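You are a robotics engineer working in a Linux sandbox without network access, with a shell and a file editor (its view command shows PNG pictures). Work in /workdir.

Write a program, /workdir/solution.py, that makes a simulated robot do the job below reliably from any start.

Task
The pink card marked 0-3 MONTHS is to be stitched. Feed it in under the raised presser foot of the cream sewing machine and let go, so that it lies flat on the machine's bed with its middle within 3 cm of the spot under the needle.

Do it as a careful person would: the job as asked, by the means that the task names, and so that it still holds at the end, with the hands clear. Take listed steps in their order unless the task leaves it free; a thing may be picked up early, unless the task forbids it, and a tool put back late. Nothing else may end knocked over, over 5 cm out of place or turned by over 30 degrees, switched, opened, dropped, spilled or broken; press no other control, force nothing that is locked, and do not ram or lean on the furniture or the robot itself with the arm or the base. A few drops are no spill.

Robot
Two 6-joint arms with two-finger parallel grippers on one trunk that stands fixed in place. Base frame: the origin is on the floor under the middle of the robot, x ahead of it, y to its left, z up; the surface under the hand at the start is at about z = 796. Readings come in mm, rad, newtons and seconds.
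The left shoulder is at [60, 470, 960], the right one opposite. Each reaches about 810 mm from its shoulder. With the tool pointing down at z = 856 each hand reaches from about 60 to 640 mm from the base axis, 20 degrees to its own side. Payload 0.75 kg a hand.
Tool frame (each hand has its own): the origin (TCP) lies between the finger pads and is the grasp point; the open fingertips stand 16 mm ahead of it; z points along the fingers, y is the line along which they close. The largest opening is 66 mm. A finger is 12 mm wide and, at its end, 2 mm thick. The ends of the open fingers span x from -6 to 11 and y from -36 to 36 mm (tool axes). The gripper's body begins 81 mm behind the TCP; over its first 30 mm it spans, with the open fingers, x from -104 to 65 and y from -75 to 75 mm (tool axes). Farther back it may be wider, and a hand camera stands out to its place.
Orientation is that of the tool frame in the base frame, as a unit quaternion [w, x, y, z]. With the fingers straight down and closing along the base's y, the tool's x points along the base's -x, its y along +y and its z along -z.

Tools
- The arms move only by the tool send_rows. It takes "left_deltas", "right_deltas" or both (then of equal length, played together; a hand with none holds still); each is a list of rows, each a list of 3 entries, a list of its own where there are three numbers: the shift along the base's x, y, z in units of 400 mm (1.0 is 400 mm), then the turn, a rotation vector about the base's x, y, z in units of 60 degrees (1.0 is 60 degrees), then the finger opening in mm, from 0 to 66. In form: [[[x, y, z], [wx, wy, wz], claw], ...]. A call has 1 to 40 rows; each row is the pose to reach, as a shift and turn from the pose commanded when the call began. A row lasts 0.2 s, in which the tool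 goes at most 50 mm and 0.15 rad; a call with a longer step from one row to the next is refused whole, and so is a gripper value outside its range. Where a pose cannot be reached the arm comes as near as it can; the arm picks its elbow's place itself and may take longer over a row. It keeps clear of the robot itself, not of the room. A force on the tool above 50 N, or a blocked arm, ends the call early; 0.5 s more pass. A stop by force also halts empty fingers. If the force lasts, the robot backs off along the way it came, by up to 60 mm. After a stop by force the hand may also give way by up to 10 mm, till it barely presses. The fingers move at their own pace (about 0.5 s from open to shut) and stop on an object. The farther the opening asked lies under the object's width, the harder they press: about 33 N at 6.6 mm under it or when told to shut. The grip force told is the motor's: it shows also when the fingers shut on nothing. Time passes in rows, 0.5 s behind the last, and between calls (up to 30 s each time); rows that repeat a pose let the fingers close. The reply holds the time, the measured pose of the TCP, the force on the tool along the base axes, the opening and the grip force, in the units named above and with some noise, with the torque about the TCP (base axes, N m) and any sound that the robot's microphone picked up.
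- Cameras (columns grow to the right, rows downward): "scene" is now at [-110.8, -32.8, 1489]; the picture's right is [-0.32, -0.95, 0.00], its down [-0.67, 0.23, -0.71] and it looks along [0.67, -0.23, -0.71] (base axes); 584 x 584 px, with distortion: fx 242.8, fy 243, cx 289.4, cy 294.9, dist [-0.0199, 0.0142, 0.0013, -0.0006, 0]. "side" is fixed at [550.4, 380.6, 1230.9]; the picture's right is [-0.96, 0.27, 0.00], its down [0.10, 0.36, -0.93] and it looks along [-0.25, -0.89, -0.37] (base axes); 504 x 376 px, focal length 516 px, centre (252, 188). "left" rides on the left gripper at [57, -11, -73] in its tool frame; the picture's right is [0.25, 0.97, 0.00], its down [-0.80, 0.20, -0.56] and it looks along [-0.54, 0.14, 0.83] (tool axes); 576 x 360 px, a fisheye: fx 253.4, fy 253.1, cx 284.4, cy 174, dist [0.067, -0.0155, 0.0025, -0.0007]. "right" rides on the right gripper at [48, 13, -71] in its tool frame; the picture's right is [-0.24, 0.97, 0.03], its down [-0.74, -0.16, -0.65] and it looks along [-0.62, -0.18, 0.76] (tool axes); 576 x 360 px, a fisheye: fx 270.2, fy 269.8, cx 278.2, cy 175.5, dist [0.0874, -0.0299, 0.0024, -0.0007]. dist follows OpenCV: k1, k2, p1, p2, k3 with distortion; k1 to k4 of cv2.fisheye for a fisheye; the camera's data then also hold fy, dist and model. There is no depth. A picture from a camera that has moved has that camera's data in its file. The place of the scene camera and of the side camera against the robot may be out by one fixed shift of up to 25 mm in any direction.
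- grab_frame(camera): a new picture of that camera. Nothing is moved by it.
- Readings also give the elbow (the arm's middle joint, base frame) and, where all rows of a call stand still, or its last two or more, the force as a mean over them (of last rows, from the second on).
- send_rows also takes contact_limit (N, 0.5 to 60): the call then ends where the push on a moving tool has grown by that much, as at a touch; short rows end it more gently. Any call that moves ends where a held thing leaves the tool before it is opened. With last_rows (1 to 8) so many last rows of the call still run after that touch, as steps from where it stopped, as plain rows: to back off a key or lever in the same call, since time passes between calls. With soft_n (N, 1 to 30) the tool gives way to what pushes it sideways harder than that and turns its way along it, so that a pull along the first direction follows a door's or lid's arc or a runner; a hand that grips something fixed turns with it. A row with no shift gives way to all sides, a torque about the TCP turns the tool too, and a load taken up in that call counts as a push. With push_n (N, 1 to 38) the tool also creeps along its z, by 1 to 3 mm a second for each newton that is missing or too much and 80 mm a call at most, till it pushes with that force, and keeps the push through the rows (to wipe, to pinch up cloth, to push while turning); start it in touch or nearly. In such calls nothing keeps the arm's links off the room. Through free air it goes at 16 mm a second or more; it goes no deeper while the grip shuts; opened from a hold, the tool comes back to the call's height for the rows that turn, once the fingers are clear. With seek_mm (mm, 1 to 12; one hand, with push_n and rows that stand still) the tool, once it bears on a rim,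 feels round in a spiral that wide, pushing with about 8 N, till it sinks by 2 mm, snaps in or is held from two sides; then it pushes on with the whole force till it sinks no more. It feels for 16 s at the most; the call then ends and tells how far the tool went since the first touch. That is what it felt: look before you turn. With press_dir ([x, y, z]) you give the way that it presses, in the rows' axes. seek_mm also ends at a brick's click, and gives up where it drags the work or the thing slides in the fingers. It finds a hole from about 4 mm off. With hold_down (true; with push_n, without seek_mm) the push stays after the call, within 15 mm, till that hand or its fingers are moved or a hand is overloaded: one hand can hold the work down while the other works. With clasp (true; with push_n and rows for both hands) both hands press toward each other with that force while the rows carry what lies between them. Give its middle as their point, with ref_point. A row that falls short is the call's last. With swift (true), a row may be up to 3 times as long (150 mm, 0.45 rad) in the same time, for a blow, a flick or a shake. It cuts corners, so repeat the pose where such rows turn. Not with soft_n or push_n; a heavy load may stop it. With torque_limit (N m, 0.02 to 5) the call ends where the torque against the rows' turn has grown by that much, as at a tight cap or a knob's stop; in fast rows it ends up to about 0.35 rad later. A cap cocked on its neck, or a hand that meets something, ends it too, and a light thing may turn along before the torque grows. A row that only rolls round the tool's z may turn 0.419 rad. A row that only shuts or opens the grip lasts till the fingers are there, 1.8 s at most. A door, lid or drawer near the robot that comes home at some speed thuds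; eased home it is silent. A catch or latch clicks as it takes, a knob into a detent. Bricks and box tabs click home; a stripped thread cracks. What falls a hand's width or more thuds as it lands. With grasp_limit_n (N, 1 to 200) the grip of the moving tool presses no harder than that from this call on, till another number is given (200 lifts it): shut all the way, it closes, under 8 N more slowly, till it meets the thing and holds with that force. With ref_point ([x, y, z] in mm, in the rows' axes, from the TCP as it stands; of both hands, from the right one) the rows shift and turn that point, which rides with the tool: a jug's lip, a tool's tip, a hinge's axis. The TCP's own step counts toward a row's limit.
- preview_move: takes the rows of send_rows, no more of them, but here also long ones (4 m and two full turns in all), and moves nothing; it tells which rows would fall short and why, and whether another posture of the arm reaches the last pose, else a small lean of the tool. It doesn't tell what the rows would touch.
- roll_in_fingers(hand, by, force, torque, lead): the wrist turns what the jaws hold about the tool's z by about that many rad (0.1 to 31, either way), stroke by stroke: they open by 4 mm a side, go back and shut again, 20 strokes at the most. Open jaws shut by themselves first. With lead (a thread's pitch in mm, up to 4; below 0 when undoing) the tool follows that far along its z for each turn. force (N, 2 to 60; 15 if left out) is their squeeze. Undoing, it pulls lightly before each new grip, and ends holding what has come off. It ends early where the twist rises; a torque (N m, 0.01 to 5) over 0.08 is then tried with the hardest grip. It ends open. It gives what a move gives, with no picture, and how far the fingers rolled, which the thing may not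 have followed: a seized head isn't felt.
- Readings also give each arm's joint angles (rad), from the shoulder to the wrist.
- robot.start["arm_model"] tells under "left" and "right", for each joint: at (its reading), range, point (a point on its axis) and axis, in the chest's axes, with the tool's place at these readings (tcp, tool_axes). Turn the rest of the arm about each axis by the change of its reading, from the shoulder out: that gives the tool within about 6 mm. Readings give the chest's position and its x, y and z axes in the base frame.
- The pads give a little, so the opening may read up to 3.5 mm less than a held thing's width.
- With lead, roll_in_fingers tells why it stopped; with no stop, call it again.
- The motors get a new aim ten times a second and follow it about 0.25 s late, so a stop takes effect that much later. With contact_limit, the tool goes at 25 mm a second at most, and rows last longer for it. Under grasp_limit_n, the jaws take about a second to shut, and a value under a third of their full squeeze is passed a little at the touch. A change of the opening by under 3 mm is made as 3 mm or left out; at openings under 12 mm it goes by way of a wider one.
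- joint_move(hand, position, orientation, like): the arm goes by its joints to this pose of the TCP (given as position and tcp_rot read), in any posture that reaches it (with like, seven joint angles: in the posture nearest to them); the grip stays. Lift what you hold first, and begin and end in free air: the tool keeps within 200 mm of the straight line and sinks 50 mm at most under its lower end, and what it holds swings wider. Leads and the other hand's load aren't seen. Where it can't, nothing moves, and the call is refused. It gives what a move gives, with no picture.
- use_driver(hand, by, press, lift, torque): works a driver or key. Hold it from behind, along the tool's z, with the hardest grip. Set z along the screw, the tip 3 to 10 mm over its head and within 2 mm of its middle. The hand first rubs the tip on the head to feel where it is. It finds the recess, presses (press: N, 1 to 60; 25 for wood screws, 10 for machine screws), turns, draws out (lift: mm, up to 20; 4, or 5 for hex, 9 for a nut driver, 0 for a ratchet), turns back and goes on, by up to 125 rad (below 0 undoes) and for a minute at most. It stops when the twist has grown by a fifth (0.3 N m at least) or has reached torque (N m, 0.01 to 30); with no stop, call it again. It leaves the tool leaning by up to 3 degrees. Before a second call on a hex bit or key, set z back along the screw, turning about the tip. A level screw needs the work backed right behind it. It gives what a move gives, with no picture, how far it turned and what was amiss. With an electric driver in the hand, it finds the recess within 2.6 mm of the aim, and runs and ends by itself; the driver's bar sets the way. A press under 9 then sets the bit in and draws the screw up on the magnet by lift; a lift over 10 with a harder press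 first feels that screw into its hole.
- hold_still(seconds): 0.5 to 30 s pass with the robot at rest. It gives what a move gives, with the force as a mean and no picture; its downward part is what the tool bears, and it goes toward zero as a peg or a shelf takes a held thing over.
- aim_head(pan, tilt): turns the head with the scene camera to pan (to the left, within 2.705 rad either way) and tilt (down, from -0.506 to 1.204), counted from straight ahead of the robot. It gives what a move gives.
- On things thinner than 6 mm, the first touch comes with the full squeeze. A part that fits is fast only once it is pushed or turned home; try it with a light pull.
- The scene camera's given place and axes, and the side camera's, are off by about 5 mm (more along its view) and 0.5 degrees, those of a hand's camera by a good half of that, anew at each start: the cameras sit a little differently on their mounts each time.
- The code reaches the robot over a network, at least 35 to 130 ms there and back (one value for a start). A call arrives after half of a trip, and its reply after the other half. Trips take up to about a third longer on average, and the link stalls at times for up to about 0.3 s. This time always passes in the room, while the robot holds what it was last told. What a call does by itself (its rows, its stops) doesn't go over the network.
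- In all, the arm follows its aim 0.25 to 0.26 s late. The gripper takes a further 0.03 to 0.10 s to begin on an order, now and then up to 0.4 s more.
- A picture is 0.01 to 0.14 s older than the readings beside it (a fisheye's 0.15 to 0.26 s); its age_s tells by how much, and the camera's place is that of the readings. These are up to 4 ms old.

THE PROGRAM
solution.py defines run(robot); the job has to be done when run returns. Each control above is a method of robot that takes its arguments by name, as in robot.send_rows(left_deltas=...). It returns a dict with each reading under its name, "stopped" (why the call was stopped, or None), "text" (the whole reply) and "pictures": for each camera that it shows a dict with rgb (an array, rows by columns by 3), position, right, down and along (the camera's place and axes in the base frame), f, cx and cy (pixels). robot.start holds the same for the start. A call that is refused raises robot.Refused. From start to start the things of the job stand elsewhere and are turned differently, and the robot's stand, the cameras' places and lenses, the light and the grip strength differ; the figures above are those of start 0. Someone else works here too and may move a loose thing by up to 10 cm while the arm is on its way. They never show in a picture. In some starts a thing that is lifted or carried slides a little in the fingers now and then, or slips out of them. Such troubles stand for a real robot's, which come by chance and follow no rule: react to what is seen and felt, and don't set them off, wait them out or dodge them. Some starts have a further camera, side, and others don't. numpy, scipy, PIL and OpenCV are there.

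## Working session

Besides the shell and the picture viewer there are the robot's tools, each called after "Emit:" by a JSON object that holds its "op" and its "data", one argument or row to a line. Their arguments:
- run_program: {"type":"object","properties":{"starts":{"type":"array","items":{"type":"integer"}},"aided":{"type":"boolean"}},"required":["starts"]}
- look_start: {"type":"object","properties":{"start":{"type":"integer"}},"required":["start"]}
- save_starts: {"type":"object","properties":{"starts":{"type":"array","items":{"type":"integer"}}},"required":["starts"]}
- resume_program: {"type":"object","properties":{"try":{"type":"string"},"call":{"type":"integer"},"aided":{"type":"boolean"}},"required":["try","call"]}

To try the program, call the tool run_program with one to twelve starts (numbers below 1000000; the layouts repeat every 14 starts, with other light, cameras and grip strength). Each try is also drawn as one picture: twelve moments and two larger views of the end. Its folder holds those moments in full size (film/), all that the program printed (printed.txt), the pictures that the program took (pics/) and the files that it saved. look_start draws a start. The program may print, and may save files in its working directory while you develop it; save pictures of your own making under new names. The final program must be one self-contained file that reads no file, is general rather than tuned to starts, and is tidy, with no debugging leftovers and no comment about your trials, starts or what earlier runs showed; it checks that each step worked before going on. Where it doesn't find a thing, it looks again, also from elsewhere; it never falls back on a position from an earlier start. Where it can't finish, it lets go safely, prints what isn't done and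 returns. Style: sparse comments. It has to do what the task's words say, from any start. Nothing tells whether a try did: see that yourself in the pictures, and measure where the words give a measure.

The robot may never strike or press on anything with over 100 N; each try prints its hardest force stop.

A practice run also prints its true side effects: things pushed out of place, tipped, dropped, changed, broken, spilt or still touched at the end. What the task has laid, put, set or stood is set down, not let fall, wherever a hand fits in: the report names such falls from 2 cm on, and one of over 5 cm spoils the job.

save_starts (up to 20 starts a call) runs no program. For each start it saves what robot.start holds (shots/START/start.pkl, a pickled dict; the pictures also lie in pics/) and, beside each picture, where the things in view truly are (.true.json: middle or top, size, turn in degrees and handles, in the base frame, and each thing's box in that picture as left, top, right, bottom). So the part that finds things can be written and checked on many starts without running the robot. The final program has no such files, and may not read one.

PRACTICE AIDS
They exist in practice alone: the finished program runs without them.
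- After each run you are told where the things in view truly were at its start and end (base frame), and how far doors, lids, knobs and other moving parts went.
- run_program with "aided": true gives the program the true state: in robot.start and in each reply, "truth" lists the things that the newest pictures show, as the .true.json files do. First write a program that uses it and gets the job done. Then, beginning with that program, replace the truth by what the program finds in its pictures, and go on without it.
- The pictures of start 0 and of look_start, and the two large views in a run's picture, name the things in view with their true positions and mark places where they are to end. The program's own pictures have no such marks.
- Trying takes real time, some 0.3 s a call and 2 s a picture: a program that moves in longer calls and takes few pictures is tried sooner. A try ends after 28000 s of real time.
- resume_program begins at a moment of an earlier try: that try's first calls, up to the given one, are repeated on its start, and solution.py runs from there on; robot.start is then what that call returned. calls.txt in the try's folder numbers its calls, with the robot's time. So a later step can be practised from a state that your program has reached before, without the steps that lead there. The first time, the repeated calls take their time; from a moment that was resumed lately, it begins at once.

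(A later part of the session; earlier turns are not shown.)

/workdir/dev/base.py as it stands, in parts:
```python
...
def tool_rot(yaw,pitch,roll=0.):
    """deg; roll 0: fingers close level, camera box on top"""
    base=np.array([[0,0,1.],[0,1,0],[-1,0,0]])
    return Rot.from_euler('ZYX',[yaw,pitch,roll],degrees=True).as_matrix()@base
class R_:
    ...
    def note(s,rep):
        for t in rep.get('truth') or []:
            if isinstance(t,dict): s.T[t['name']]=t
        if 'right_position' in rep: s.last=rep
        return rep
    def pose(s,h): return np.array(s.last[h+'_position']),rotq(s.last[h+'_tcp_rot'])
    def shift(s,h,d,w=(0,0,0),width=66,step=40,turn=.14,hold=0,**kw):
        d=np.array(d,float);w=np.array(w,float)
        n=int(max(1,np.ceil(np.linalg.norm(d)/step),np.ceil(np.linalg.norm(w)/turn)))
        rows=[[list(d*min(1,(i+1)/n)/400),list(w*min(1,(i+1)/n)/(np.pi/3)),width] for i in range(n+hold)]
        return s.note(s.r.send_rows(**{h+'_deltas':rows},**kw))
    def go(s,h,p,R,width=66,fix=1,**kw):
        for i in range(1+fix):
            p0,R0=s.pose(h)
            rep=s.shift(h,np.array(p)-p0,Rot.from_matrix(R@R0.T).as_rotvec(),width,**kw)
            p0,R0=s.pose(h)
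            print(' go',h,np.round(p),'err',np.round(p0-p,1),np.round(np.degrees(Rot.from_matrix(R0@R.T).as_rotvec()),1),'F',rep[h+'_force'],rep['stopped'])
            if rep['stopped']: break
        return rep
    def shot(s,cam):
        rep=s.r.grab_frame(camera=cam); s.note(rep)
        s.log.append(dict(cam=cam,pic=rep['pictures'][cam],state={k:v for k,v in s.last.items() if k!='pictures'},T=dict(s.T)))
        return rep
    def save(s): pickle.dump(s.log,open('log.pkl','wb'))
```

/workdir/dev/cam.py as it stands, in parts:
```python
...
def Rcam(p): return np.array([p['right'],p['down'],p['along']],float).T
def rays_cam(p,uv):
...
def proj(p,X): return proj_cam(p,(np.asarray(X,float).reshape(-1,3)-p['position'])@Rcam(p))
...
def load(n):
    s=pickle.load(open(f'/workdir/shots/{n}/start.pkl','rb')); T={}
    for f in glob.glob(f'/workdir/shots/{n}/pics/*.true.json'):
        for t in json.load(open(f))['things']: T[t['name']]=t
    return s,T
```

View /workdir/m1.png

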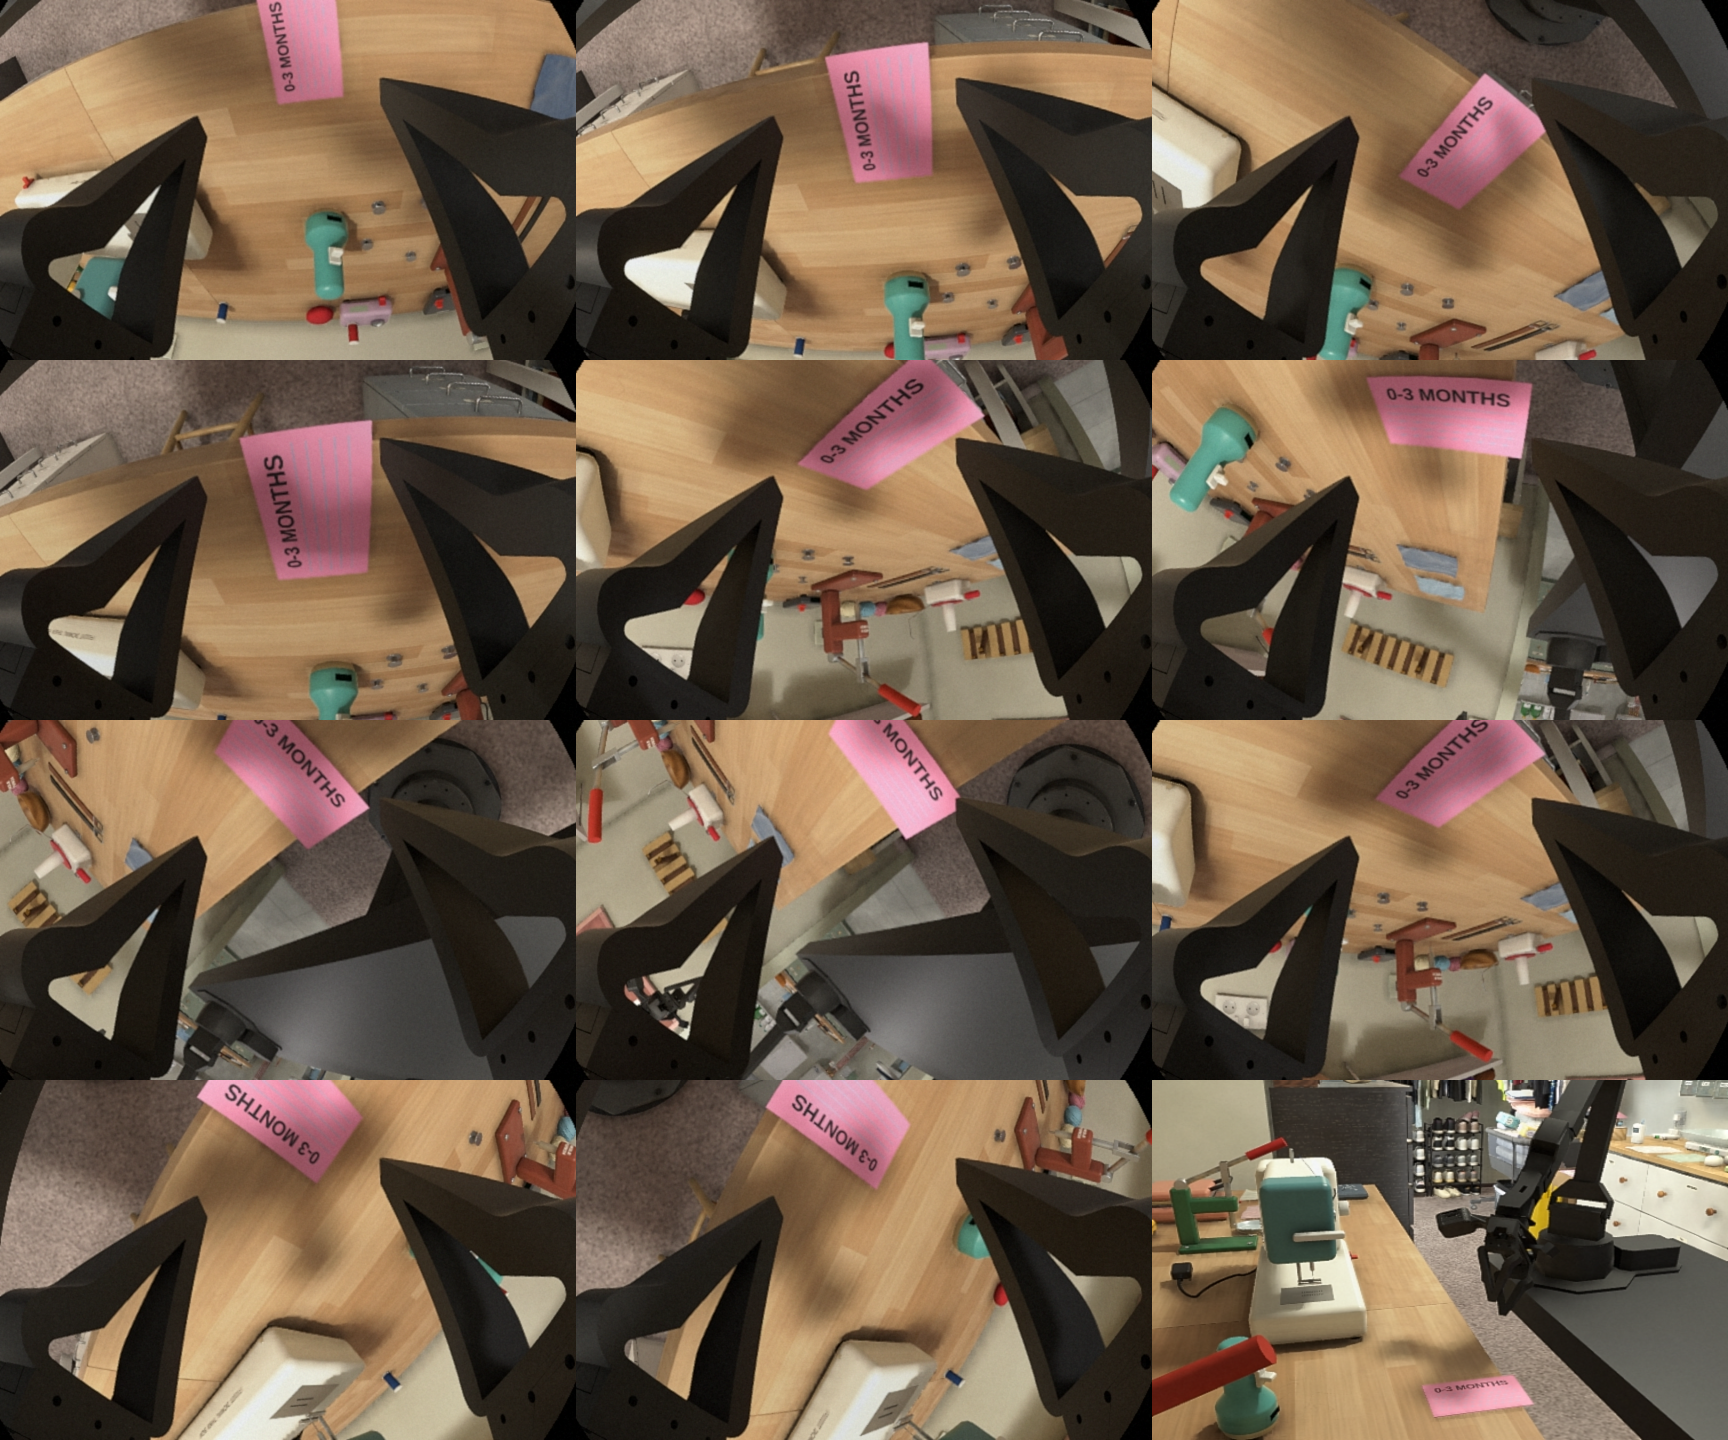

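```bash
cd /workdir/dev && cat > pnp.py <<'E'
from cam import *
import sys
from scipy.optimize import least_squares
from scipy.spatial.transform import Rotation as Rot
def outline(rgb):
    f=cv2.GaussianBlur(rgb.astype(np.float32),(0,0),.7)
    f=cv2.resize(f,None,fx=3,fy=3,interpolation=cv2.INTER_LINEAR)
    s=(f[...,2]-f[...,1])/(f.sum(2)+30); r=(f[...,0]-f[...,1])/(f.sum(2)+30)
    m=((s>0.0)&(r>.07)).astype('uint8')
    c=max(cv2.findContours(m,cv2.RETR_EXTERNAL,cv2.CHAIN_APPROX_NONE)[0],key=cv2.contourArea)[:,0]
    c=(c+.5)/3-.5
    return c[(c[:,1]>2)&(c[:,1]<rgb.shape[0]-3)][::4]
L=pickle.load(open(sys.argv[1]+'/log.pkl','rb'))
for l in L:
    if l['cam'] not in('right','left'): continue
    p=l['pic'];c=l['T']['store card'];h=l['cam']
    rc=rays_cam(p,outline(p['rgb']));d0=rc@Rcam(p).T
    tcp=np.array(l['state'][h+'_position'])
    C=np.array(c['centre'])+[0,0,1.3];Rz=Rot.from_euler('z',c['yaw'],degrees=True).as_matrix()
    def res(x):
        E=Rot.from_rotvec(np.radians(x[3:])).as_matrix()
        o=tcp+x[:3]+E@(p['position']-tcp);d=d0@E.T
        P=(o+d*((C[2]-o[2])/d[:,2])[:,None]-C)@Rz
        return np.r_[np.max(np.abs(P[:,:2])-np.array(c['size'][:2])/2,axis=1),x*.02]
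    s=least_squares(res,np.zeros(6),loss='soft_l1',f_scale=.5)
    q=l['state'][h+'_tcp_rot'];Rt=Rot.from_quat([*q[1:],q[0]]).as_matrix()
    print(h,'dp',s.x[:3].round(1),'drot',s.x[3:].round(1),'tool',(Rt.T@s.x[3:]).round(1),'rms %.2f'%np.sqrt(np.mean(s.fun**2)),np.round(l['state'][h+'_joint angles'],2))
E
python3 pnp.py ../runs/003_start0
```

```text
right dp [-4.7 -5.9  3.5] drot [-2.  -1.2  0.4] tool [ 2.  -1.2 -0.4] rms 0.14 [ 0.86  0.12  0.    1.63 -0.    1.39  0.86]
right dp [ 6.  -6.2  1.6] drot [-1.2  0.9  0.5] tool [ 1.2  0.9 -0.5] rms 0.26 [ 0.95  0.12  0.    1.92 -0.    1.1   0.95]
right dp [ 6.5 -5.4 -2. ] drot [-0.6  1.   1. ] tool [-0.3  1.1 -1. ] rms 0.45 [ 0.82 -0.01  0.    2.08  0.    1.08  0.03]
right dp [ 5.1 -7.   1.8] drot [-1.6  0.4  0.8] tool [ 1.6  0.4 -0.8] rms 0.22 [0.94 0.21 0.   1.98 0.   0.95 0.95]
right dp [ 4.5 -1.6 -3. ] drot [-0.8  0.7  1.2] tool [-0.6  1.1 -1. ] rms 0.30 [ 0.74 -0.15  0.    2.48  0.23  0.3  -0.33]
right dp [ 1.7 -0.7 -3.4] drot [-0.2  0.5  0.6] tool [-0.7 -0.  -0.4] rms 0.44 [ 0.74 -0.23  0.    2.42  0.15  0.44 -1.03]
right dp [-1.2  0.  -4.5] drot [-0.2  0.4  0.8] tool [-0.4 -0.5 -0.6] rms 0.50 [ 0.73 -0.23  0.    2.42  0.18  0.44 -1.86]
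right dp [-5.3  6.9 -7.6] drot [ 1.2 -1.   0.2] tool [ 1.5 -0.1 -0.1] rms 0.99 [ 0.7  -0.34  0.    2.67  1.34  0.12 -3.04]
right dp [ 5.1 -4.7 -1.7] drot [-1.1  0.8  1.4] tool [-0.6  1.3 -1.3] rms 0.28 [ 0.75 -0.23  0.    2.43  0.15  0.44 -0.25]
right dp [ 6.8 -7.1  1.4] drot [-1.7  3.   0.4] tool [3.3 1.3 0.2] rms 0.22 [ 0.75 -0.22  0.    2.42  0.14  0.43  1.33]
right dp [ 3.1 -2.3  0.1] drot [-0.6  1.3  1.6] tool [ 1.3  1.6 -0.7] rms 0.18 [ 0.68 -0.32  0.    2.67  1.32  0.14  0.12]
```

```bash
cd /workdir && cat > dev/e2.py <<'E'
def run(robot):
    r=R_(robot)
    p=robot.start['pictures']['side']
    z=p['down']/np.linalg.norm(p['down']);a=p['along']-z*(z@p['along']);a/=np.linalg.norm(a)
    P=p['position']+420*a+90*z+30*p['right']
    y=-a;R1=np.c_[np.cross(y,z),y,z]
    r.go('left',P,R1,66); r.shot('side')
    x=-a;R2=np.c_[x,np.cross(z,x),z]
    r.go('left',P,R2,66); r.shot('side'); r.shot('left')
    r.shift('left',(0,0,0),width=0,hold=3); r.shot('side'); r.shot('left')
    print('closed',r.last['left_width'],r.last['left_finger_force'])
    r.go('left',[300,400,1080],tool_rot(0,90))
    c=np.array(r.T['store card']['centre'])
    r.go('right',c+[0,0,150],tool_rot(0,90),0,fix=0)
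    r.go('right',c+[0,0,35],tool_rot(0,90),0); r.shot('right')
    def show(rep): print([l for l in rep['text'].split('\n') if not l.startswith(('left','chest','head','right_j','right_e','right j','right_t','right_wr'))]); r.shot('right'); print(r.T['store card'])
    show(r.shift('right',(0,0,0),width=0,hold=9,push_n=4,press_dir=[0,0,-1]))
    show(r.shift('right',(80,0,0),width=0,step=10,push_n=4,press_dir=[0,0,-1]))
    show(r.shift('right',(0,60,0),width=0,step=10,push_n=4,press_dir=[0,0,-1]))
    show(r.shift('right',(0,0,0),(0,0,.8),width=0,step=10,push_n=4,press_dir=[0,0,-1]))
    show(r.shift('right',(-80,0,0),width=0,step=10,push_n=4,press_dir=[0,0,-1]))
    show(r.shift('right',(0,0,40),width=0))
    r.save()
E
cat dev/base.py dev/e2.py > solution.py
```

```text
(no output)
```

Emit:
{"op": "run_program", "data": {
  "starts": [0],
  "aided": true
}}

```text
start 0: the program ran to its end; ended at 24 s after 28 calls; force stops 0; side effects: the hand isn't clear of card; picture: runs/004_start0/film.png
truly, at the start (base frame, mm): store card middle [335.0, -176.0, 797.0], turned 177.0 degrees; sewing machine bed top [499.0, -446.0, 861.0], turned -93.0 degrees; sewing machine foot lever middle [488.0, -380.0, 982.0], turned to 0.1 degrees (shut 0.0, open 50.0); sewing machine needle bar middle [498.0, -427.0, 926.0], slid to 1.0 (shut 0.0, open 25.0); sewing machine presser foot middle [512.0, -428.0, 903.0], slid to 0.0 (shut 0.0, open 21.0); sewing machine middle [504.0, -539.0, 942.0], turned -93.0 degrees; denim patch middle [423.0, 160.0, 797.0], its own corners [[486.0, 212.0, 797.0], [376.0, 219.0, 801.0], [363.0, 110.0, 797.0], [473.0, 103.0, 797.0]], 100% lying open; sewing machine stitch dial middle [423.0, -658.0, 945.0], turned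 to 0.0 degrees (shut 0.0, open 120.0); fabric shaver power switch middle [571.0, -175.0, 875.0], slid to -0.0 (shut 0.0, open 13.0); bobbin middle [577.0, -31.0, 801.0], turned 147.0 degrees; belt punch lever middle [647.0, 59.0, 1013.0], turned to -0.0 degrees (shut 0.0, open 32.0); bobbin middle [575.0, -105.0, 801.0], turned 131.0 degrees; fabric shaver middle [594.0, -186.0, 859.0], turned -117.0 degrees; sewing machine power switch middle [411.0, -684.0, 822.0], slid to -0.0 (shut 0.0, open 13.0); belt punch ram middle [675.0, 58.0, 934.0], slid to -0.0 (shut 0.0, open 35.0); bobbin middle [665.0, -122.0, 801.0], turned -166.0 degrees
truly, at the end (base frame, mm): store card middle [335.0, -119.0, 797.0], turned 179.0 degrees; sewing machine bed top [499.0, -446.0, 861.0], turned -93.0 degrees; fabric shaver power switch middle [571.0, -175.0, 875.0], slid to -0.0 (shut 0.0, open 13.0); bobbin middle [577.0, -31.0, 801.0], turned 147.0 degrees; fabric shaver middle [594.0, -186.0, 859.0], turned -117.0 degrees; denim patch middle [423.0, 160.0, 797.0], its own corners [[486.0, 212.0, 797.0], [376.0, 219.0, 801.0], [363.0, 110.0, 797.0], [473.0, 103.0, 797.0]], 100% lying open; blue bib middle [432.0, 346.0, 797.0], its own corners [[500.0, 411.0, 797.0], [381.0, 420.0, 797.0], [367.0, 283.0, 797.0], [486.0, 275.0, 798.0]], 100% lying open; sewing machine foot lever middle [488.0, -380.0, 982.0], turned to 0.1 degrees (shut 0.0, open 50.0); sewing machine needle bar middle [498.0, -427.0, 926.0], slid to 1.0 (shut 0.0, open 25.0); sewing machine presser foot middle [512.0, -428.0, 903.0], slid to 0.0 (shut 0.0, open 21.0); yarn winder crank middle [589.0, 373.0, 852.0], turned to -0.0 degrees (shut 0.0, open 360.0); belt punch ram middle [675.0, 58.0, 934.0],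 slid to -0.0 (shut 0.0, open 35.0); belt punch lever middle [647.0, 59.0, 1013.0], turned to -0.0 degrees (shut 0.0, open 32.0); hook rail second hook middle [518.0, 761.0, 1007.0], turned to 42.0 degrees (shut 0.0, open 42.0); yarn winder cone middle [679.0, 393.0, 881.0], turned to -0.0 degrees (shut 0.0, open 360.0)
truly, parts that move: sewing machine foot lever turns from 0 (shut) to 50 (open) degrees: 0.1 at the start, 0.1 to 0.1 on the way, 0.1 at the end; sewing machine needle bar slides from 0 (shut) to 25 (open) mm: 1 at the start, 1 to 1 on the way, 1 at the end; sewing machine presser foot slides from 0 (shut) to 21 (open) mm: 0 at the start, 0 to 0 on the way, 0 at the end; sewing machine stitch dial turns from 0 (shut) to 120 (open) degrees: 0 at the start, 0 to 0 on the way, 0 at the end; fabric shaver power switch slides from 0 (shut) to 13 (open) mm: -0 at the start, -0 to -0 on the way, -0 at the end; belt punch lever turns from 0 (shut) to 32 (open) degrees: -0 at the start, -0 to -0 on the way, -0 at the end; sewing machine power switch slides from 0 (shut) to 13 (open) mm: -0 at the start, -0 to -0 on the way, -0 at the end; belt punch ram slides from 0 (shut) to 35 (open) mm: -0 at the start, -0 to -0 on the way, -0 at the end
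-17.4   2.5  12.5] F [-5.6, 10.5, -3.2] None
 go left [424.  45. 992.] err [-105.5  -45.7   21.5] [-16.7   2.5  12. ] F [-4.6, 6.2, -0.5] None
 go left [424.  45. 992.] err [-101.6  -42.4   18.1] [-16.8 -18.2  96.1] F [1.7, -5.0, 4.2] None
 go left [424.  45. 992.] err [-99.  -38.9  18.4] [-16.3 -17.4  92.4] F [-7.4, 12.1, -3.2] None
closed 0.0 24.9
 go left [ 300  400 1080] err [ 7.5 -1.5  0.8] [-0.3  0.1 -0. ] F [11.5, -3.9, 4.8] None
 go left [ 300  400 1080] err [0.7 2.1 0.7] [-0.3  0.1  0.1] F [11.4, -4.0, 5.1] None
 go right [ 335. -176.  947.] err [-2.5 -5.3  1.1] [-0.5  0.1  0.1] F [-9.9, -11.0, -1.5] None
 go right [ 335. -176.  832.] err [2.5 3.6 8. ] [ 0.5 -0.7  0. ] F [1.8, 2.3, 6.3] None
 go right [ 335. -176.  832.] err [-0.2  1.6 -2.1] [ 0.1 -0.1  0.1] F [2.0, 3.0, 6.2] None
['t: 15.3', 'right_position: [335.5, -174.1, 815.3]', 'right_force: [1.9, 1.7, 14.8]', 'right_mean force: [1.66, 2.63, 8.7]', 'right_width: 0.0', 'right_finger_force: 25.2']
{'name': 'store card', 'centre': [336.0, -175.0, 797.0], 'size': [118.0, 71.0, 2.0], 'yaw': 177.0, 'tilt': 0, 'foot_top_z': [796.0, 799.0]}
['t: 17.5', 'right_position: [411.5, -174.7, 815.1]', 'right_force: [-13.8, -9.8, 7.8]', 'right_width: 0.0', 'right_finger_force: 25.8']
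{'name': 'store card', 'centre': [412.0, -175.0, 797.0], 'size': [118.0, 71.0, 2.0], 'yaw': 177.0, 'tilt': 0, 'foot_top_z': [796.0, 799.0]}
['t: 19.3', 'right_position: [416.2, -119.0, 815.5]', 'right_force: [-12.7, -14.7, 7.9]', 'right_width: 0.0', 'right_finger_force: 25.0']
{'name': 'store card', 'centre': [417.0, -120.0, 797.0], 'size': [118.0, 71.0, 2.0], 'yaw': 176.0, 'tilt': 0, 'foot_top_z': [796.0, 799.0]}
['t: 21.1', 'right_position: [416.2, -117.8, 815.7]', 'right_force: [-7.6, -7.6, 8.6]', 'right_width: 0.0', 'right_finger_force: 25.4']
{'name': 'store card', 'centre': [415.0, -117.0, 797.0], 'size': [118.0, 71.0, 2.0], 'yaw': 179.0, 'tilt': 0, 'foot_top_z': [796.0, 799.0]}
['t: 23.4', 'right_position: [340.6, -115.4, 816.0]', 'right_force: [12.8, 12.1, 10.8]', 'right_width: 0.0', 'right_finger_force: 25.5']
{'name': 'store card', 'centre': [340.0, -116.0, 797.0], 'size': [118.0, 71.0, 2.0], 'yaw': 179.0, 'tilt': 0, 'foot_top_z': [796.0, 799.0]}
['t: 24.2', 'right_position: [331.6, -123.6, 832.8]', 'right_force: [-0.3, -2.3, -9.8]', 'right_width: 0.0', 'right_finger_force: 24.9']
{'name': 'store card', 'centre': [335.0, -119.0, 797.0], 'size': [118.0, 71.0, 2.0], 'yaw': 179.0, 'tilt': 0, 'foot_top_z': [796.0, 799.0]}
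```

```bash
cd /workdir/dev && cat > ov.py <<'E'
from cam import *
import sys,itertools
from scipy.spatial.transform import Rotation as Rot
L=pickle.load(open(sys.argv[1]+'/log.pkl','rb'));h=sys.argv[2];ims=[]
for l in L:
    if l['cam']!='side': continue
    p=l['pic'];tcp=np.array(l['state'][h+'_position']);q=l['state'][h+'_tcp_rot'];Rt=Rot.from_quat([*q[1:],q[0]]).as_matrix()
    print('cam in tool',((p['position']-tcp)@Rt).round(),p['f'])
    c=proj(p,tcp+Rt@[0,0,-100])[0].astype(int);S=2.4;H=125
    M=np.array([[S,0,S*(H-c[0])],[0,S,S*(H-c[1])]],float)
    im=cv2.warpAffine((255*(p['rgb'][...,::-1]/255.)**.5).astype('uint8'),M,(int(2*H*S),)*2,flags=cv2.INTER_CUBIC)
    P=np.array(list(itertools.product([-104,65],[-75,75],[-111,-81])),float)
    uv=proj(p,tcp+np.vstack([P,[0,0,16]])@Rt.T)*S+M[:,2]
    for i in range(8):
        for b in (1,2,4):
            if i&b: cv2.line(im,tuple(uv[i].astype(int)),tuple(uv[i^b].astype(int)),(0,255,0),1)
    cv2.circle(im,tuple(uv[8].astype(int)),3,(0,0,255),-1)
    ims.append(im)
cv2.imwrite('../m1.png',np.hstack(ims))
E
python3 ov.py ../runs/004_start0 left; python3 -c "
from cam import *
for n in range(20):
    s,T=load(n)
    if 'side' in s['pictures']: p=s['pictures']['side'];print(n,p['position'],p['along'],p['f'])"
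```

```text
cam in tool [-209.  412. -182.] 516.5
cam in tool [-145.  431. -181.] 516.5
cam in tool [-145.  431. -181.] 516.5
0 [ 550.4  380.6 1230.9] [-0.2543 -0.8937 -0.3696] 516.5
1 [1065.9  386.4 1813.6] [-0.3451 -0.6214 -0.7034] 516.5
2 [ 651.7  581.  1674.5] [-0.282  -0.5893 -0.7571] 375.4
3 [ 794.8  805.4 1278.1] [-0.4898 -0.8551 -0.17  ] 516.5
4 [ 557.3  551.1 1253.8] [-0.2444 -0.871  -0.4261] 462.1
5 [ 375.9 1075.5 1376.5] [ 0.0656 -0.9549 -0.2896] 516.5
6 [ 853.2  344.4 1276.6] [-0.7572 -0.6036 -0.2497] 516.5
7 [ 687.4  816.  1418.1] [-0.3205 -0.8821 -0.3453] 516.5
8 [ 794.4  753.8 1335.3] [-0.3688 -0.8581 -0.3574] 516.5
9 [-292.7 -529.1 1220.4] [ 0.8531  0.4512 -0.262 ] 392.9
10 [ 862.3  729.7 1351.9] [-0.6381 -0.7235 -0.2633] 497.0
11 [-293.6 -784.3 1423.6] [ 0.7645  0.5551 -0.3277] 383.5
12 [ 373.   593.3 1140.9] [-0.0714 -0.9762 -0.205 ] 516.5
13 [ 285.8  716.  1530. ] [ 0.189  -0.8731 -0.4494] 516.5
14 [ 461.   548.6 1711.8] [-0.0435 -0.7478 -0.6625] 516.5
15 [-193.5 -634.1 1167.9] [ 0.8309  0.5362 -0.1488] 374.1
16 [ 595.5  298.6 1863.3] [-0.1562 -0.5636 -0.8111] 516.5
17 [-438.6 -341.2 1329.9] [ 0.9059  0.3162 -0.2816] 387.6
18 [ 704.   534.1 1176.7] [-0.4317 -0.8423 -0.3229] 475.9
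19 [ 170.   612.9 1174.8] [ 0.4077 -0.8946 -0.1829] 515.3
```

View /workdir/m1.png

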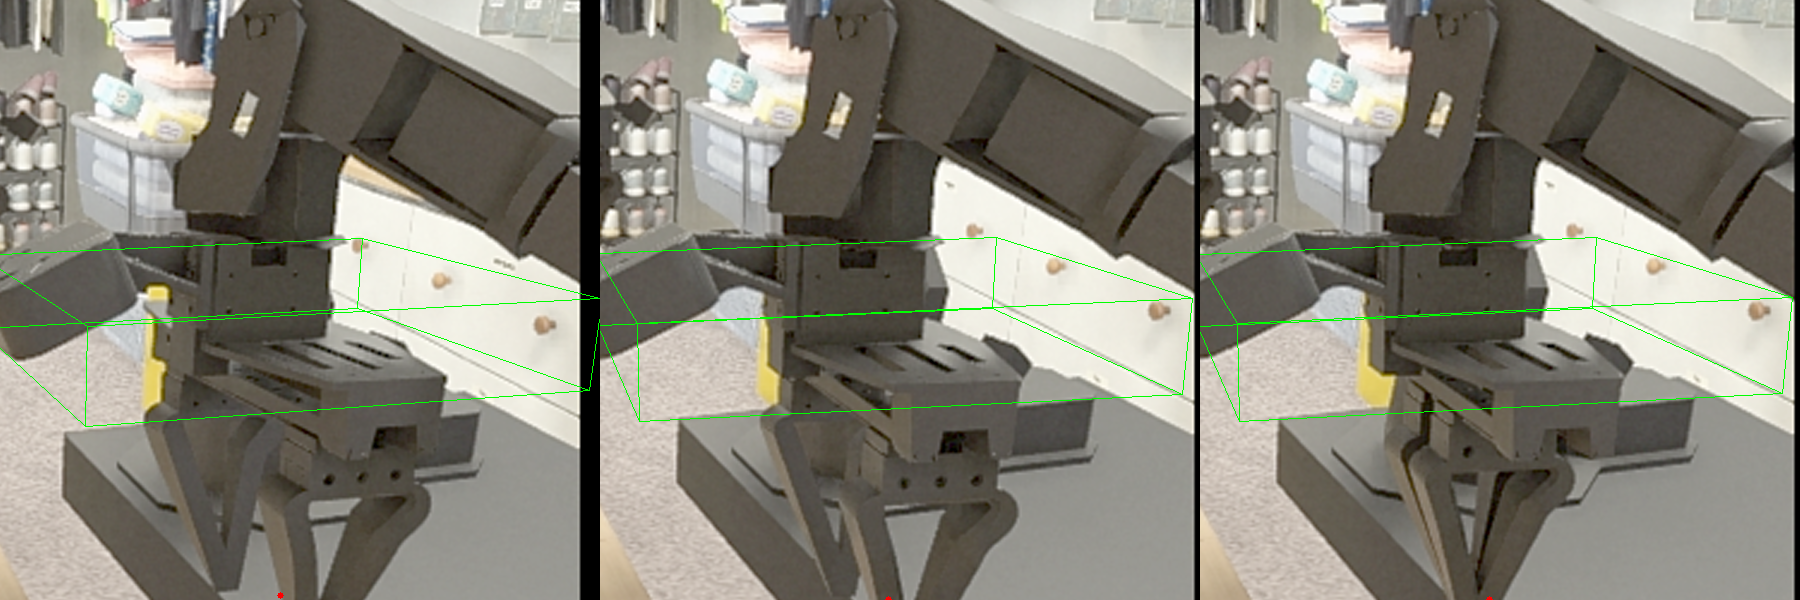

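```bash
cd /workdir && cat >> dev/base.py <<'E'
BASE=np.array([[0,0,1.],[0,1,0],[-1,0,0]])
def ik(h,p,R,sign=1):
    s=1 if h=='right' else -1
    w=np.array(p)-199.8*R[:,2]-[60,-470*s,960]
    yaw=np.arctan2(w[1],w[0]);r=np.hypot(*w[:2]);a,b=305.85,300
    c=(w@w-a*a-b*b)/(2*a*b)
    if abs(c)>1: return None
    bend=np.arccos(c);q1=np.arctan2(r,w[2])-np.arctan2(b*np.sin(bend),a+b*c)-.196;q3=bend+.196
    M=Rot.from_euler('ZY',[yaw,q1+q3-np.pi/2]).as_matrix().T@R@BASE.T
    q5=sign*np.arccos(np.clip(M[0,0],-1,1));q4=np.arctan2(sign*M[1,0],-sign*M[2,0]);q6=np.arctan2(sign*M[0,1],sign*M[0,2])
    return np.array([s*yaw,q1,0,q3,s*q4,q5,s*q6])
def jm(r,h,p,R,sign=None):
    q=ik(h,p,R,sign) if sign else min((ik(h,p,R,s) for s in(1,-1)),key=lambda q:abs(q[4]))
    x,y,z,w=Rot.from_matrix(R).as_quat();t=r.last['t']
    rep=r.note(r.r.joint_move(hand=h,position=[float(v) for v in p],orientation=[w,x,y,z],like=q.tolist()))
    print('jm',q.round(2),np.round(rep[h+'_joint angles']-q,2),np.round(r.pose(h)[0]-p,1),'dt %.1f'%(rep['t']-t),rep['stopped'])
E
cat > dev/e3.py <<'E'
def run(robot):
    r=R_(robot)
    rep=r.note(robot.aim_head(pan=0,tilt=.785));print(list(rep['pictures']))
    P=[110,70,1270]
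    jm(r,'right',[250,-200,1270],tool_rot(60,0,0))
    jm(r,'right',P,tool_rot(90,0,45)); r.shot('scene')
    jm(r,'right',P,tool_rot(90,0,-45)); r.shot('scene')
    r.shift('right',(0,0,0),width=0,hold=3); r.shot('scene'); r.shot('right')
    jm(r,'right',P,tool_rot(90,0,45)); r.shot('scene')
    r.save()
E
cat dev/base.py dev/e3.py > solution.py
```

```text
(no output)
```

Emit:
{"op": "run_program", "data": {
  "starts": [3]
}}

```text
start 3: the program crashed; ended at 2 s after 2 calls; force stops 0; side effects: none; picture: runs/005_start3/film.png
truly, at the start (base frame, mm): store card middle [375.0, -211.0, 909.0], turned 178.0 degrees; sewing machine bed top [555.0, -430.0, 981.0], turned -92.0 degrees; blue bib middle [467.0, 459.0, 908.0], its own corners [[542.0, 534.0, 908.0], [408.0, 541.0, 908.0], [395.0, 387.0, 908.0], [529.0, 380.0, 909.0]], 100% lying open; sewing machine sew button middle [513.0, -481.0, 1140.0], slid to -0.0 (shut 0.0, open 3.0); sewing machine foot lever middle [541.0, -356.0, 1117.0], turned to 0.1 degrees (shut 0.0, open 50.0); sewing machine needle bar middle [554.0, -409.0, 1053.0], slid to 1.0 (shut 0.0, open 28.0); yarn winder crank middle [643.0, 492.0, 970.0], turned to -0.0 degrees (shut 0.0, open 360.0); sewing machine presser foot middle [569.0, -410.0, 1027.0], slid to 0.0 (shut 0.0, open 24.0); denim patch middle [460.0, 250.0, 909.0], its own corners [[529.0, 310.0, 908.0], [406.0, 315.0, 913.0], [392.0, 193.0, 908.0], [516.0, 186.0, 908.0]], 100% lying open; sewing machine middle [562.0, -535.0, 1071.0], turned -92.0 degrees; sewing machine stitch dial middle [472.0, -671.0, 1075.0], turned to 0.0 degrees (shut 0.0, open 120.0); yarn winder cone middle [744.0, 516.0, 1003.0], turned to -0.0 degrees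 (shut 0.0, open 360.0); sewing machine power switch middle [459.0, -699.0, 937.0], slid to -0.0 (shut 0.0, open 15.0); fabric shaver power switch middle [639.0, -210.0, 996.0], slid to -0.0 (shut 0.0, open 15.0); bag strap middle [738.0, 323.0, 909.0], turned 178.0 degrees
truly, at the end (base frame, mm): store card middle [375.0, -211.0, 909.0], turned 178.0 degrees; sewing machine bed top [555.0, -430.0, 981.0], turned -92.0 degrees; blue bib middle [467.0, 459.0, 908.0], its own corners [[542.0, 534.0, 908.0], [408.0, 541.0, 908.0], [395.0, 387.0, 908.0], [529.0, 380.0, 909.0]], 100% lying open; sewing machine sew button middle [513.0, -481.0, 1140.0], slid to -0.0 (shut 0.0, open 3.0); sewing machine foot lever middle [541.0, -356.0, 1117.0], turned to 0.1 degrees (shut 0.0, open 50.0); sewing machine needle bar middle [554.0, -409.0, 1053.0], slid to 1.0 (shut 0.0, open 28.0); yarn winder crank middle [643.0, 492.0, 970.0], turned to -0.0 degrees (shut 0.0, open 360.0); sewing machine presser foot middle [569.0, -410.0, 1027.0], slid to 0.0 (shut 0.0, open 24.0); denim patch middle [460.0, 250.0, 909.0], its own corners [[529.0, 310.0, 908.0], [406.0, 315.0, 913.0], [392.0, 193.0, 908.0], [516.0, 186.0, 908.0]], 100% lying open; sewing machine middle [562.0, -535.0, 1071.0], turned -92.0 degrees; sewing machine stitch dial middle [472.0, -671.0, 1075.0], turned to 0.0 degrees (shut 0.0, open 120.0); yarn winder cone middle [744.0, 516.0, 1003.0], turned to -0.0 degrees (shut 0.0, open 360.0); sewing machine power switch middle [459.0, -699.0, 937.0], slid to -0.0 (shut 0.0, open 15.0); fabric shaver power switch middle [639.0, -210.0, 996.0], slid to -0.0 (shut 0.0, open 15.0); bag strap middle [738.0, 323.0, 909.0], turned 178.0 degrees
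truly, parts that move: sewing machine sew button slides from 0 (shut) to 3 (open) mm: -0 at the start, -0 to -0 on the way, -0 at the end; sewing machine foot lever turns from 0 (shut) to 50 (open) degrees: 0.1 at the start, 0.1 to 0.1 on the way, 0.1 at the end; sewing machine needle bar slides from 0 (shut) to 28 (open) mm: 1 at the start, 1 to 1 on the way, 1 at the end; yarn winder crank turns from 0 (shut) to 360 (open) degrees: -0 at the start, -0 to -0 on the way, -0 at the end; sewing machine presser foot slides from 0 (shut) to 24 (open) mm: 0 at the start, 0 to 0 on the way, 0 at the end; sewing machine stitch dial turns from 0 (shut) to 120 (open) degrees: 0 at the start, 0 to 0 on the way, 0 at the end; yarn winder cone turns from 0 (shut) to 360 (open) degrees: -0 at the start, -0 to -0 on the way, -0 at the end; sewing machine power switch slides from 0 (shut) to 15 (open) mm: -0 at the start, -0 to -0 on the way, -0 at the end
[]
Traceback (most recent call last):
  File "solution.py", line 58, in run
    jm(r,'right',[250,-200,1270],tool_rot(60,0,0))
    ~~^^^^^^^^^^^^^^^^^^^^^^^^^^^^^^^^^^^^^^^^^^^^
  File "solution.py", line 52, in jm
    rep=r.note(r.r.joint_move(hand=h,position=[float(v) for v in p],orientation=[w,x,y,z],like=q.tolist()))
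               ~~~~~~~~~~~~~~^^^^^^^^^^^^^^^^^^^^^^^^^^^^^^^^^^^^^^^^^^^^^^^^^^^^^^^^^^^^^^^^^^^^^^^^^^^^^
Refused: it found no way there; nothing moved
```

```bash
cd /workdir && cat >> dev/base.py <<'E'
def fk(h,q):
    s=1 if h=='right' else -1
    Z=Rot.from_euler('z',s*q[0]).as_matrix()
    F=Z@Rot.from_euler('y',q[1]+q[3]-np.pi/2).as_matrix()
    R=F@Rot.from_euler('XYX',[s*q[4],q[5],s*q[6]]).as_matrix()@BASE
    return np.array([60,-470*s,960])+305.85*Z@[np.sin(q[1]+.196),0,np.cos(q[1]+.196)]+300*F[:,0]+199.8*R[:,2],R
def jm(r,h,p,R,sign=None,width=66):
    q=ik(h,p,R,sign) if sign else min((ik(h,p,R,s) for s in(1,-1)),key=lambda q:abs(q[4]))
    q0=np.array(r.last[h+'_joint angles']);t=r.last['t'];p0,R0=fk(h,q0)
    for n in range(1,41):
        P=[fk(h,q0+(q-q0)*i/n) for i in range(n+1)]
        if all(np.linalg.norm(a[0]-b[0])<45 and Rot.from_matrix(a[1]@b[1].T).magnitude()<.145 for a,b in zip(P,P[1:])): break
    rep=r.note(r.r.send_rows(**{h+'_deltas':[[list((a-p0)/400),list(Rot.from_matrix(b@R0.T).as_rotvec()/(np.pi/3)),width] for a,b in P[1:]]}))
    print('jm',q.round(2),np.round(rep[h+'_joint angles']-q,2),np.round(r.pose(h)[0]-p,1),'dt %.1f'%(rep['t']-t),n,rep['stopped'],'minz %d'%min(a[2] for a,b in P))
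E
cat dev/base.py dev/e3.py > solution.py
```

```text
(no output)
```

Emit:
{"op": "run_program", "data": {
  "starts": [15],
  "aided": true
}}

```text
start 15: the program ran to its end; ended at 17 s after 11 calls; force stops 0; side effects: none; picture: runs/006_start15/film.png
truly, at the start (base frame, mm): store card middle [760.0, -286.0, 840.0], turned 175.0 degrees; sewing machine bed top [803.0, -512.0, 907.0], turned -95.0 degrees; blue bib middle [768.0, 314.0, 840.0], its own corners [[841.0, 379.0, 840.0], [718.0, 393.0, 840.0], [698.0, 252.0, 840.0], [821.0, 238.0, 841.0]], 100% lying open
truly, at the end (base frame, mm): store card middle [760.0, -286.0, 840.0], turned 175.0 degrees; sewing machine bed top [803.0, -512.0, 907.0], turned -95.0 degrees; blue bib middle [768.0, 314.0, 840.0], its own corners [[841.0, 379.0, 840.0], [718.0, 393.0, 840.0], [698.0, 252.0, 840.0], [821.0, 238.0, 841.0]], 100% lying open
[]
jm [ 0.82 -0.76  0.    2.16  0.93  0.28 -0.91] [-0.01  0.01  0.   -0.01  0.04  0.01 -0.04] [ 3.   3.1 -2.9] dt 4.5 19 None minz 1185
jm [ 1.42 -0.05  0.    1.6   1.41  0.15 -0.62] [ 0.02 -0.01  0.    0.02 -0.04 -0.03  0.04] [-1.7 -3.1 -2.9] dt 2.5 9 None minz 1267
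jm [ 1.42 -0.05  0.    1.6   1.41  0.15 -2.19] [-0.    0.    0.   -0.01 -0.12  0.03  0.13] [-2.1  0.9 -1.9] dt 3.0 11 None minz 1267
jm [ 1.42 -0.05  0.    1.6   1.41  0.15 -0.62] [ 0.    0.    0.   -0.01 -0.26 -0.01  0.25] [ 1.7  1.5 -2.9] dt 3.1 11 None minz 1268
```

```bash
cd /workdir/dev && cat > ov2.py <<'E'
from cam import *
import sys
from scipy.spatial.transform import Rotation as Rot
L=pickle.load(open(sys.argv[1]+'/log.pkl','rb'));h='right';ims=[]
for l in [l for l in L if l['cam']=='scene'][1:]:
    p=l['pic'];tcp=np.array(l['state'][h+'_position']);q=l['state'][h+'_tcp_rot'];Rt=Rot.from_quat([*q[1:],q[0]]).as_matrix()
    c=(p['position']-tcp)@Rt;print(c.round());ax=int(abs(c[0])>abs(c[1]))
    S=2.2;a,z=np.meshgrid(np.arange(-130,130,1/S),np.arange(-260,50,1/S))
    uv=proj(p,tcp+a.reshape(-1,1)*Rt[:,ax]+z.reshape(-1,1)*Rt[:,2]).reshape(*a.shape,2).astype('float32')
    im=cv2.remap((255*(p['rgb'][...,::-1]/255.)**.6).astype('uint8'),uv,None,cv2.INTER_CUBIC)
    for u in range(-125,130,25):
        for v in range(-250,50,25): cv2.circle(im,(int((u+130)*S),int((v+260)*S)),2,(0,0,255) if u==0 or v==0 else (0,255,0),-1)
    cv2.putText(im,'xy'[ax],(10,30),0,1,(0,255,255),2);ims.append(im)
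cv2.imwrite('../m1.png',np.hstack(ims))
E
python3 ov2.py ../runs/006_start15
```

```text
[-307.   -1.  -71.]
[-307.   -3.  -71.]
[ -5. 308. -80.]
```

View /workdir/m1.png

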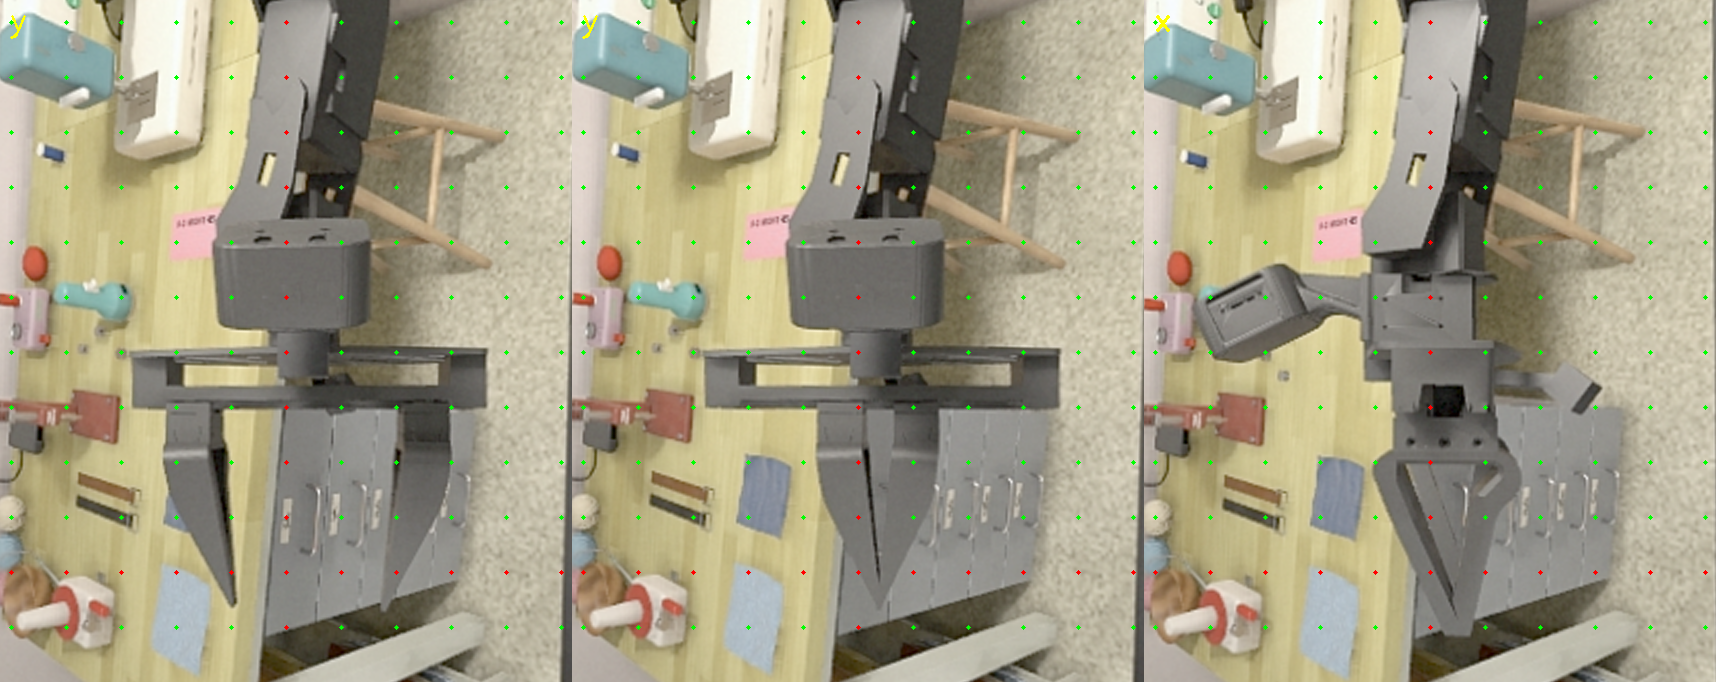

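Emit:
{"op": "save_starts", "data": {
  "starts": [20,21,22,23,24,25,26,27,28,29,30,31,32,33,34,35,36,37,38,39]
}}

```text
shots/20: start.pkl, pics/000_scene.true.json, pics/000_right.true.json, pics/000_left.true.json, pics/000_side.true.json
shots/21: start.pkl, pics/000_scene.true.json, pics/000_right.true.json, pics/000_left.true.json, pics/000_side.true.json
shots/22: start.pkl, pics/000_scene.true.json, pics/000_right.true.json, pics/000_left.true.json, pics/000_side.true.json
shots/23: start.pkl, pics/000_scene.true.json, pics/000_right.true.json, pics/000_left.true.json, pics/000_side.true.json
shots/24: start.pkl, pics/000_scene.true.json, pics/000_right.true.json, pics/000_left.true.json, pics/000_side.true.json
shots/25: start.pkl, pics/000_scene.true.json, pics/000_right.true.json, pics/000_left.true.json, pics/000_side.true.json
shots/26: start.pkl, pics/000_scene.true.json, pics/000_right.true.json, pics/000_left.true.json, pics/000_side.true.json
shots/27: start.pkl, pics/000_scene.true.json, pics/000_right.true.json, pics/000_left.true.json, pics/000_side.true.json
shots/28: start.pkl, pics/000_scene.true.json, pics/000_right.true.json, pics/000_left.true.json, pics/000_side.true.json
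shots/29: start.pkl, pics/000_scene.true.json, pics/000_right.true.json, pics/000_left.true.json, pics/000_side.true.json
shots/30: start.pkl, pics/000_scene.true.json, pics/000_right.true.json, pics/000_left.true.json, pics/000_side.true.json
shots/31: start.pkl, pics/000_scene.true.json, pics/000_right.true.json, pics/000_left.true.json, pics/000_side.true.json
shots/32: start.pkl, pics/000_scene.true.json, pics/000_right.true.json, pics/000_left.true.json, pics/000_side.true.json
shots/33: start.pkl, pics/000_scene.true.json, pics/000_right.true.json, pics/000_left.true.json, pics/000_side.true.json
shots/34: start.pkl, pics/000_scene.true.json, pics/000_right.true.json, pics/000_left.true.json, pics/000_side.true.json
shots/35: start.pkl, pics/000_scene.true.json, pics/000_right.true.json, pics/000_left.true.json, pics/000_side.true.json
shots/36: start.pkl, pics/000_scene.true.json, pics/000_right.true.json, pics/000_left.true.json, pics/000_side.true.json
shots/37: start.pkl, pics/000_scene.true.json, pics/000_right.true.json, pics/000_left.true.json, pics/000_side.true.json
shots/38: start.pkl, pics/000_scene.true.json, pics/000_right.true.json, pics/000_left.true.json, pics/000_side.true.json
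shots/39: start.pkl, pics/000_scene.true.json, pics/000_right.true.json, pics/000_left.true.json, pics/000_side.true.json
```

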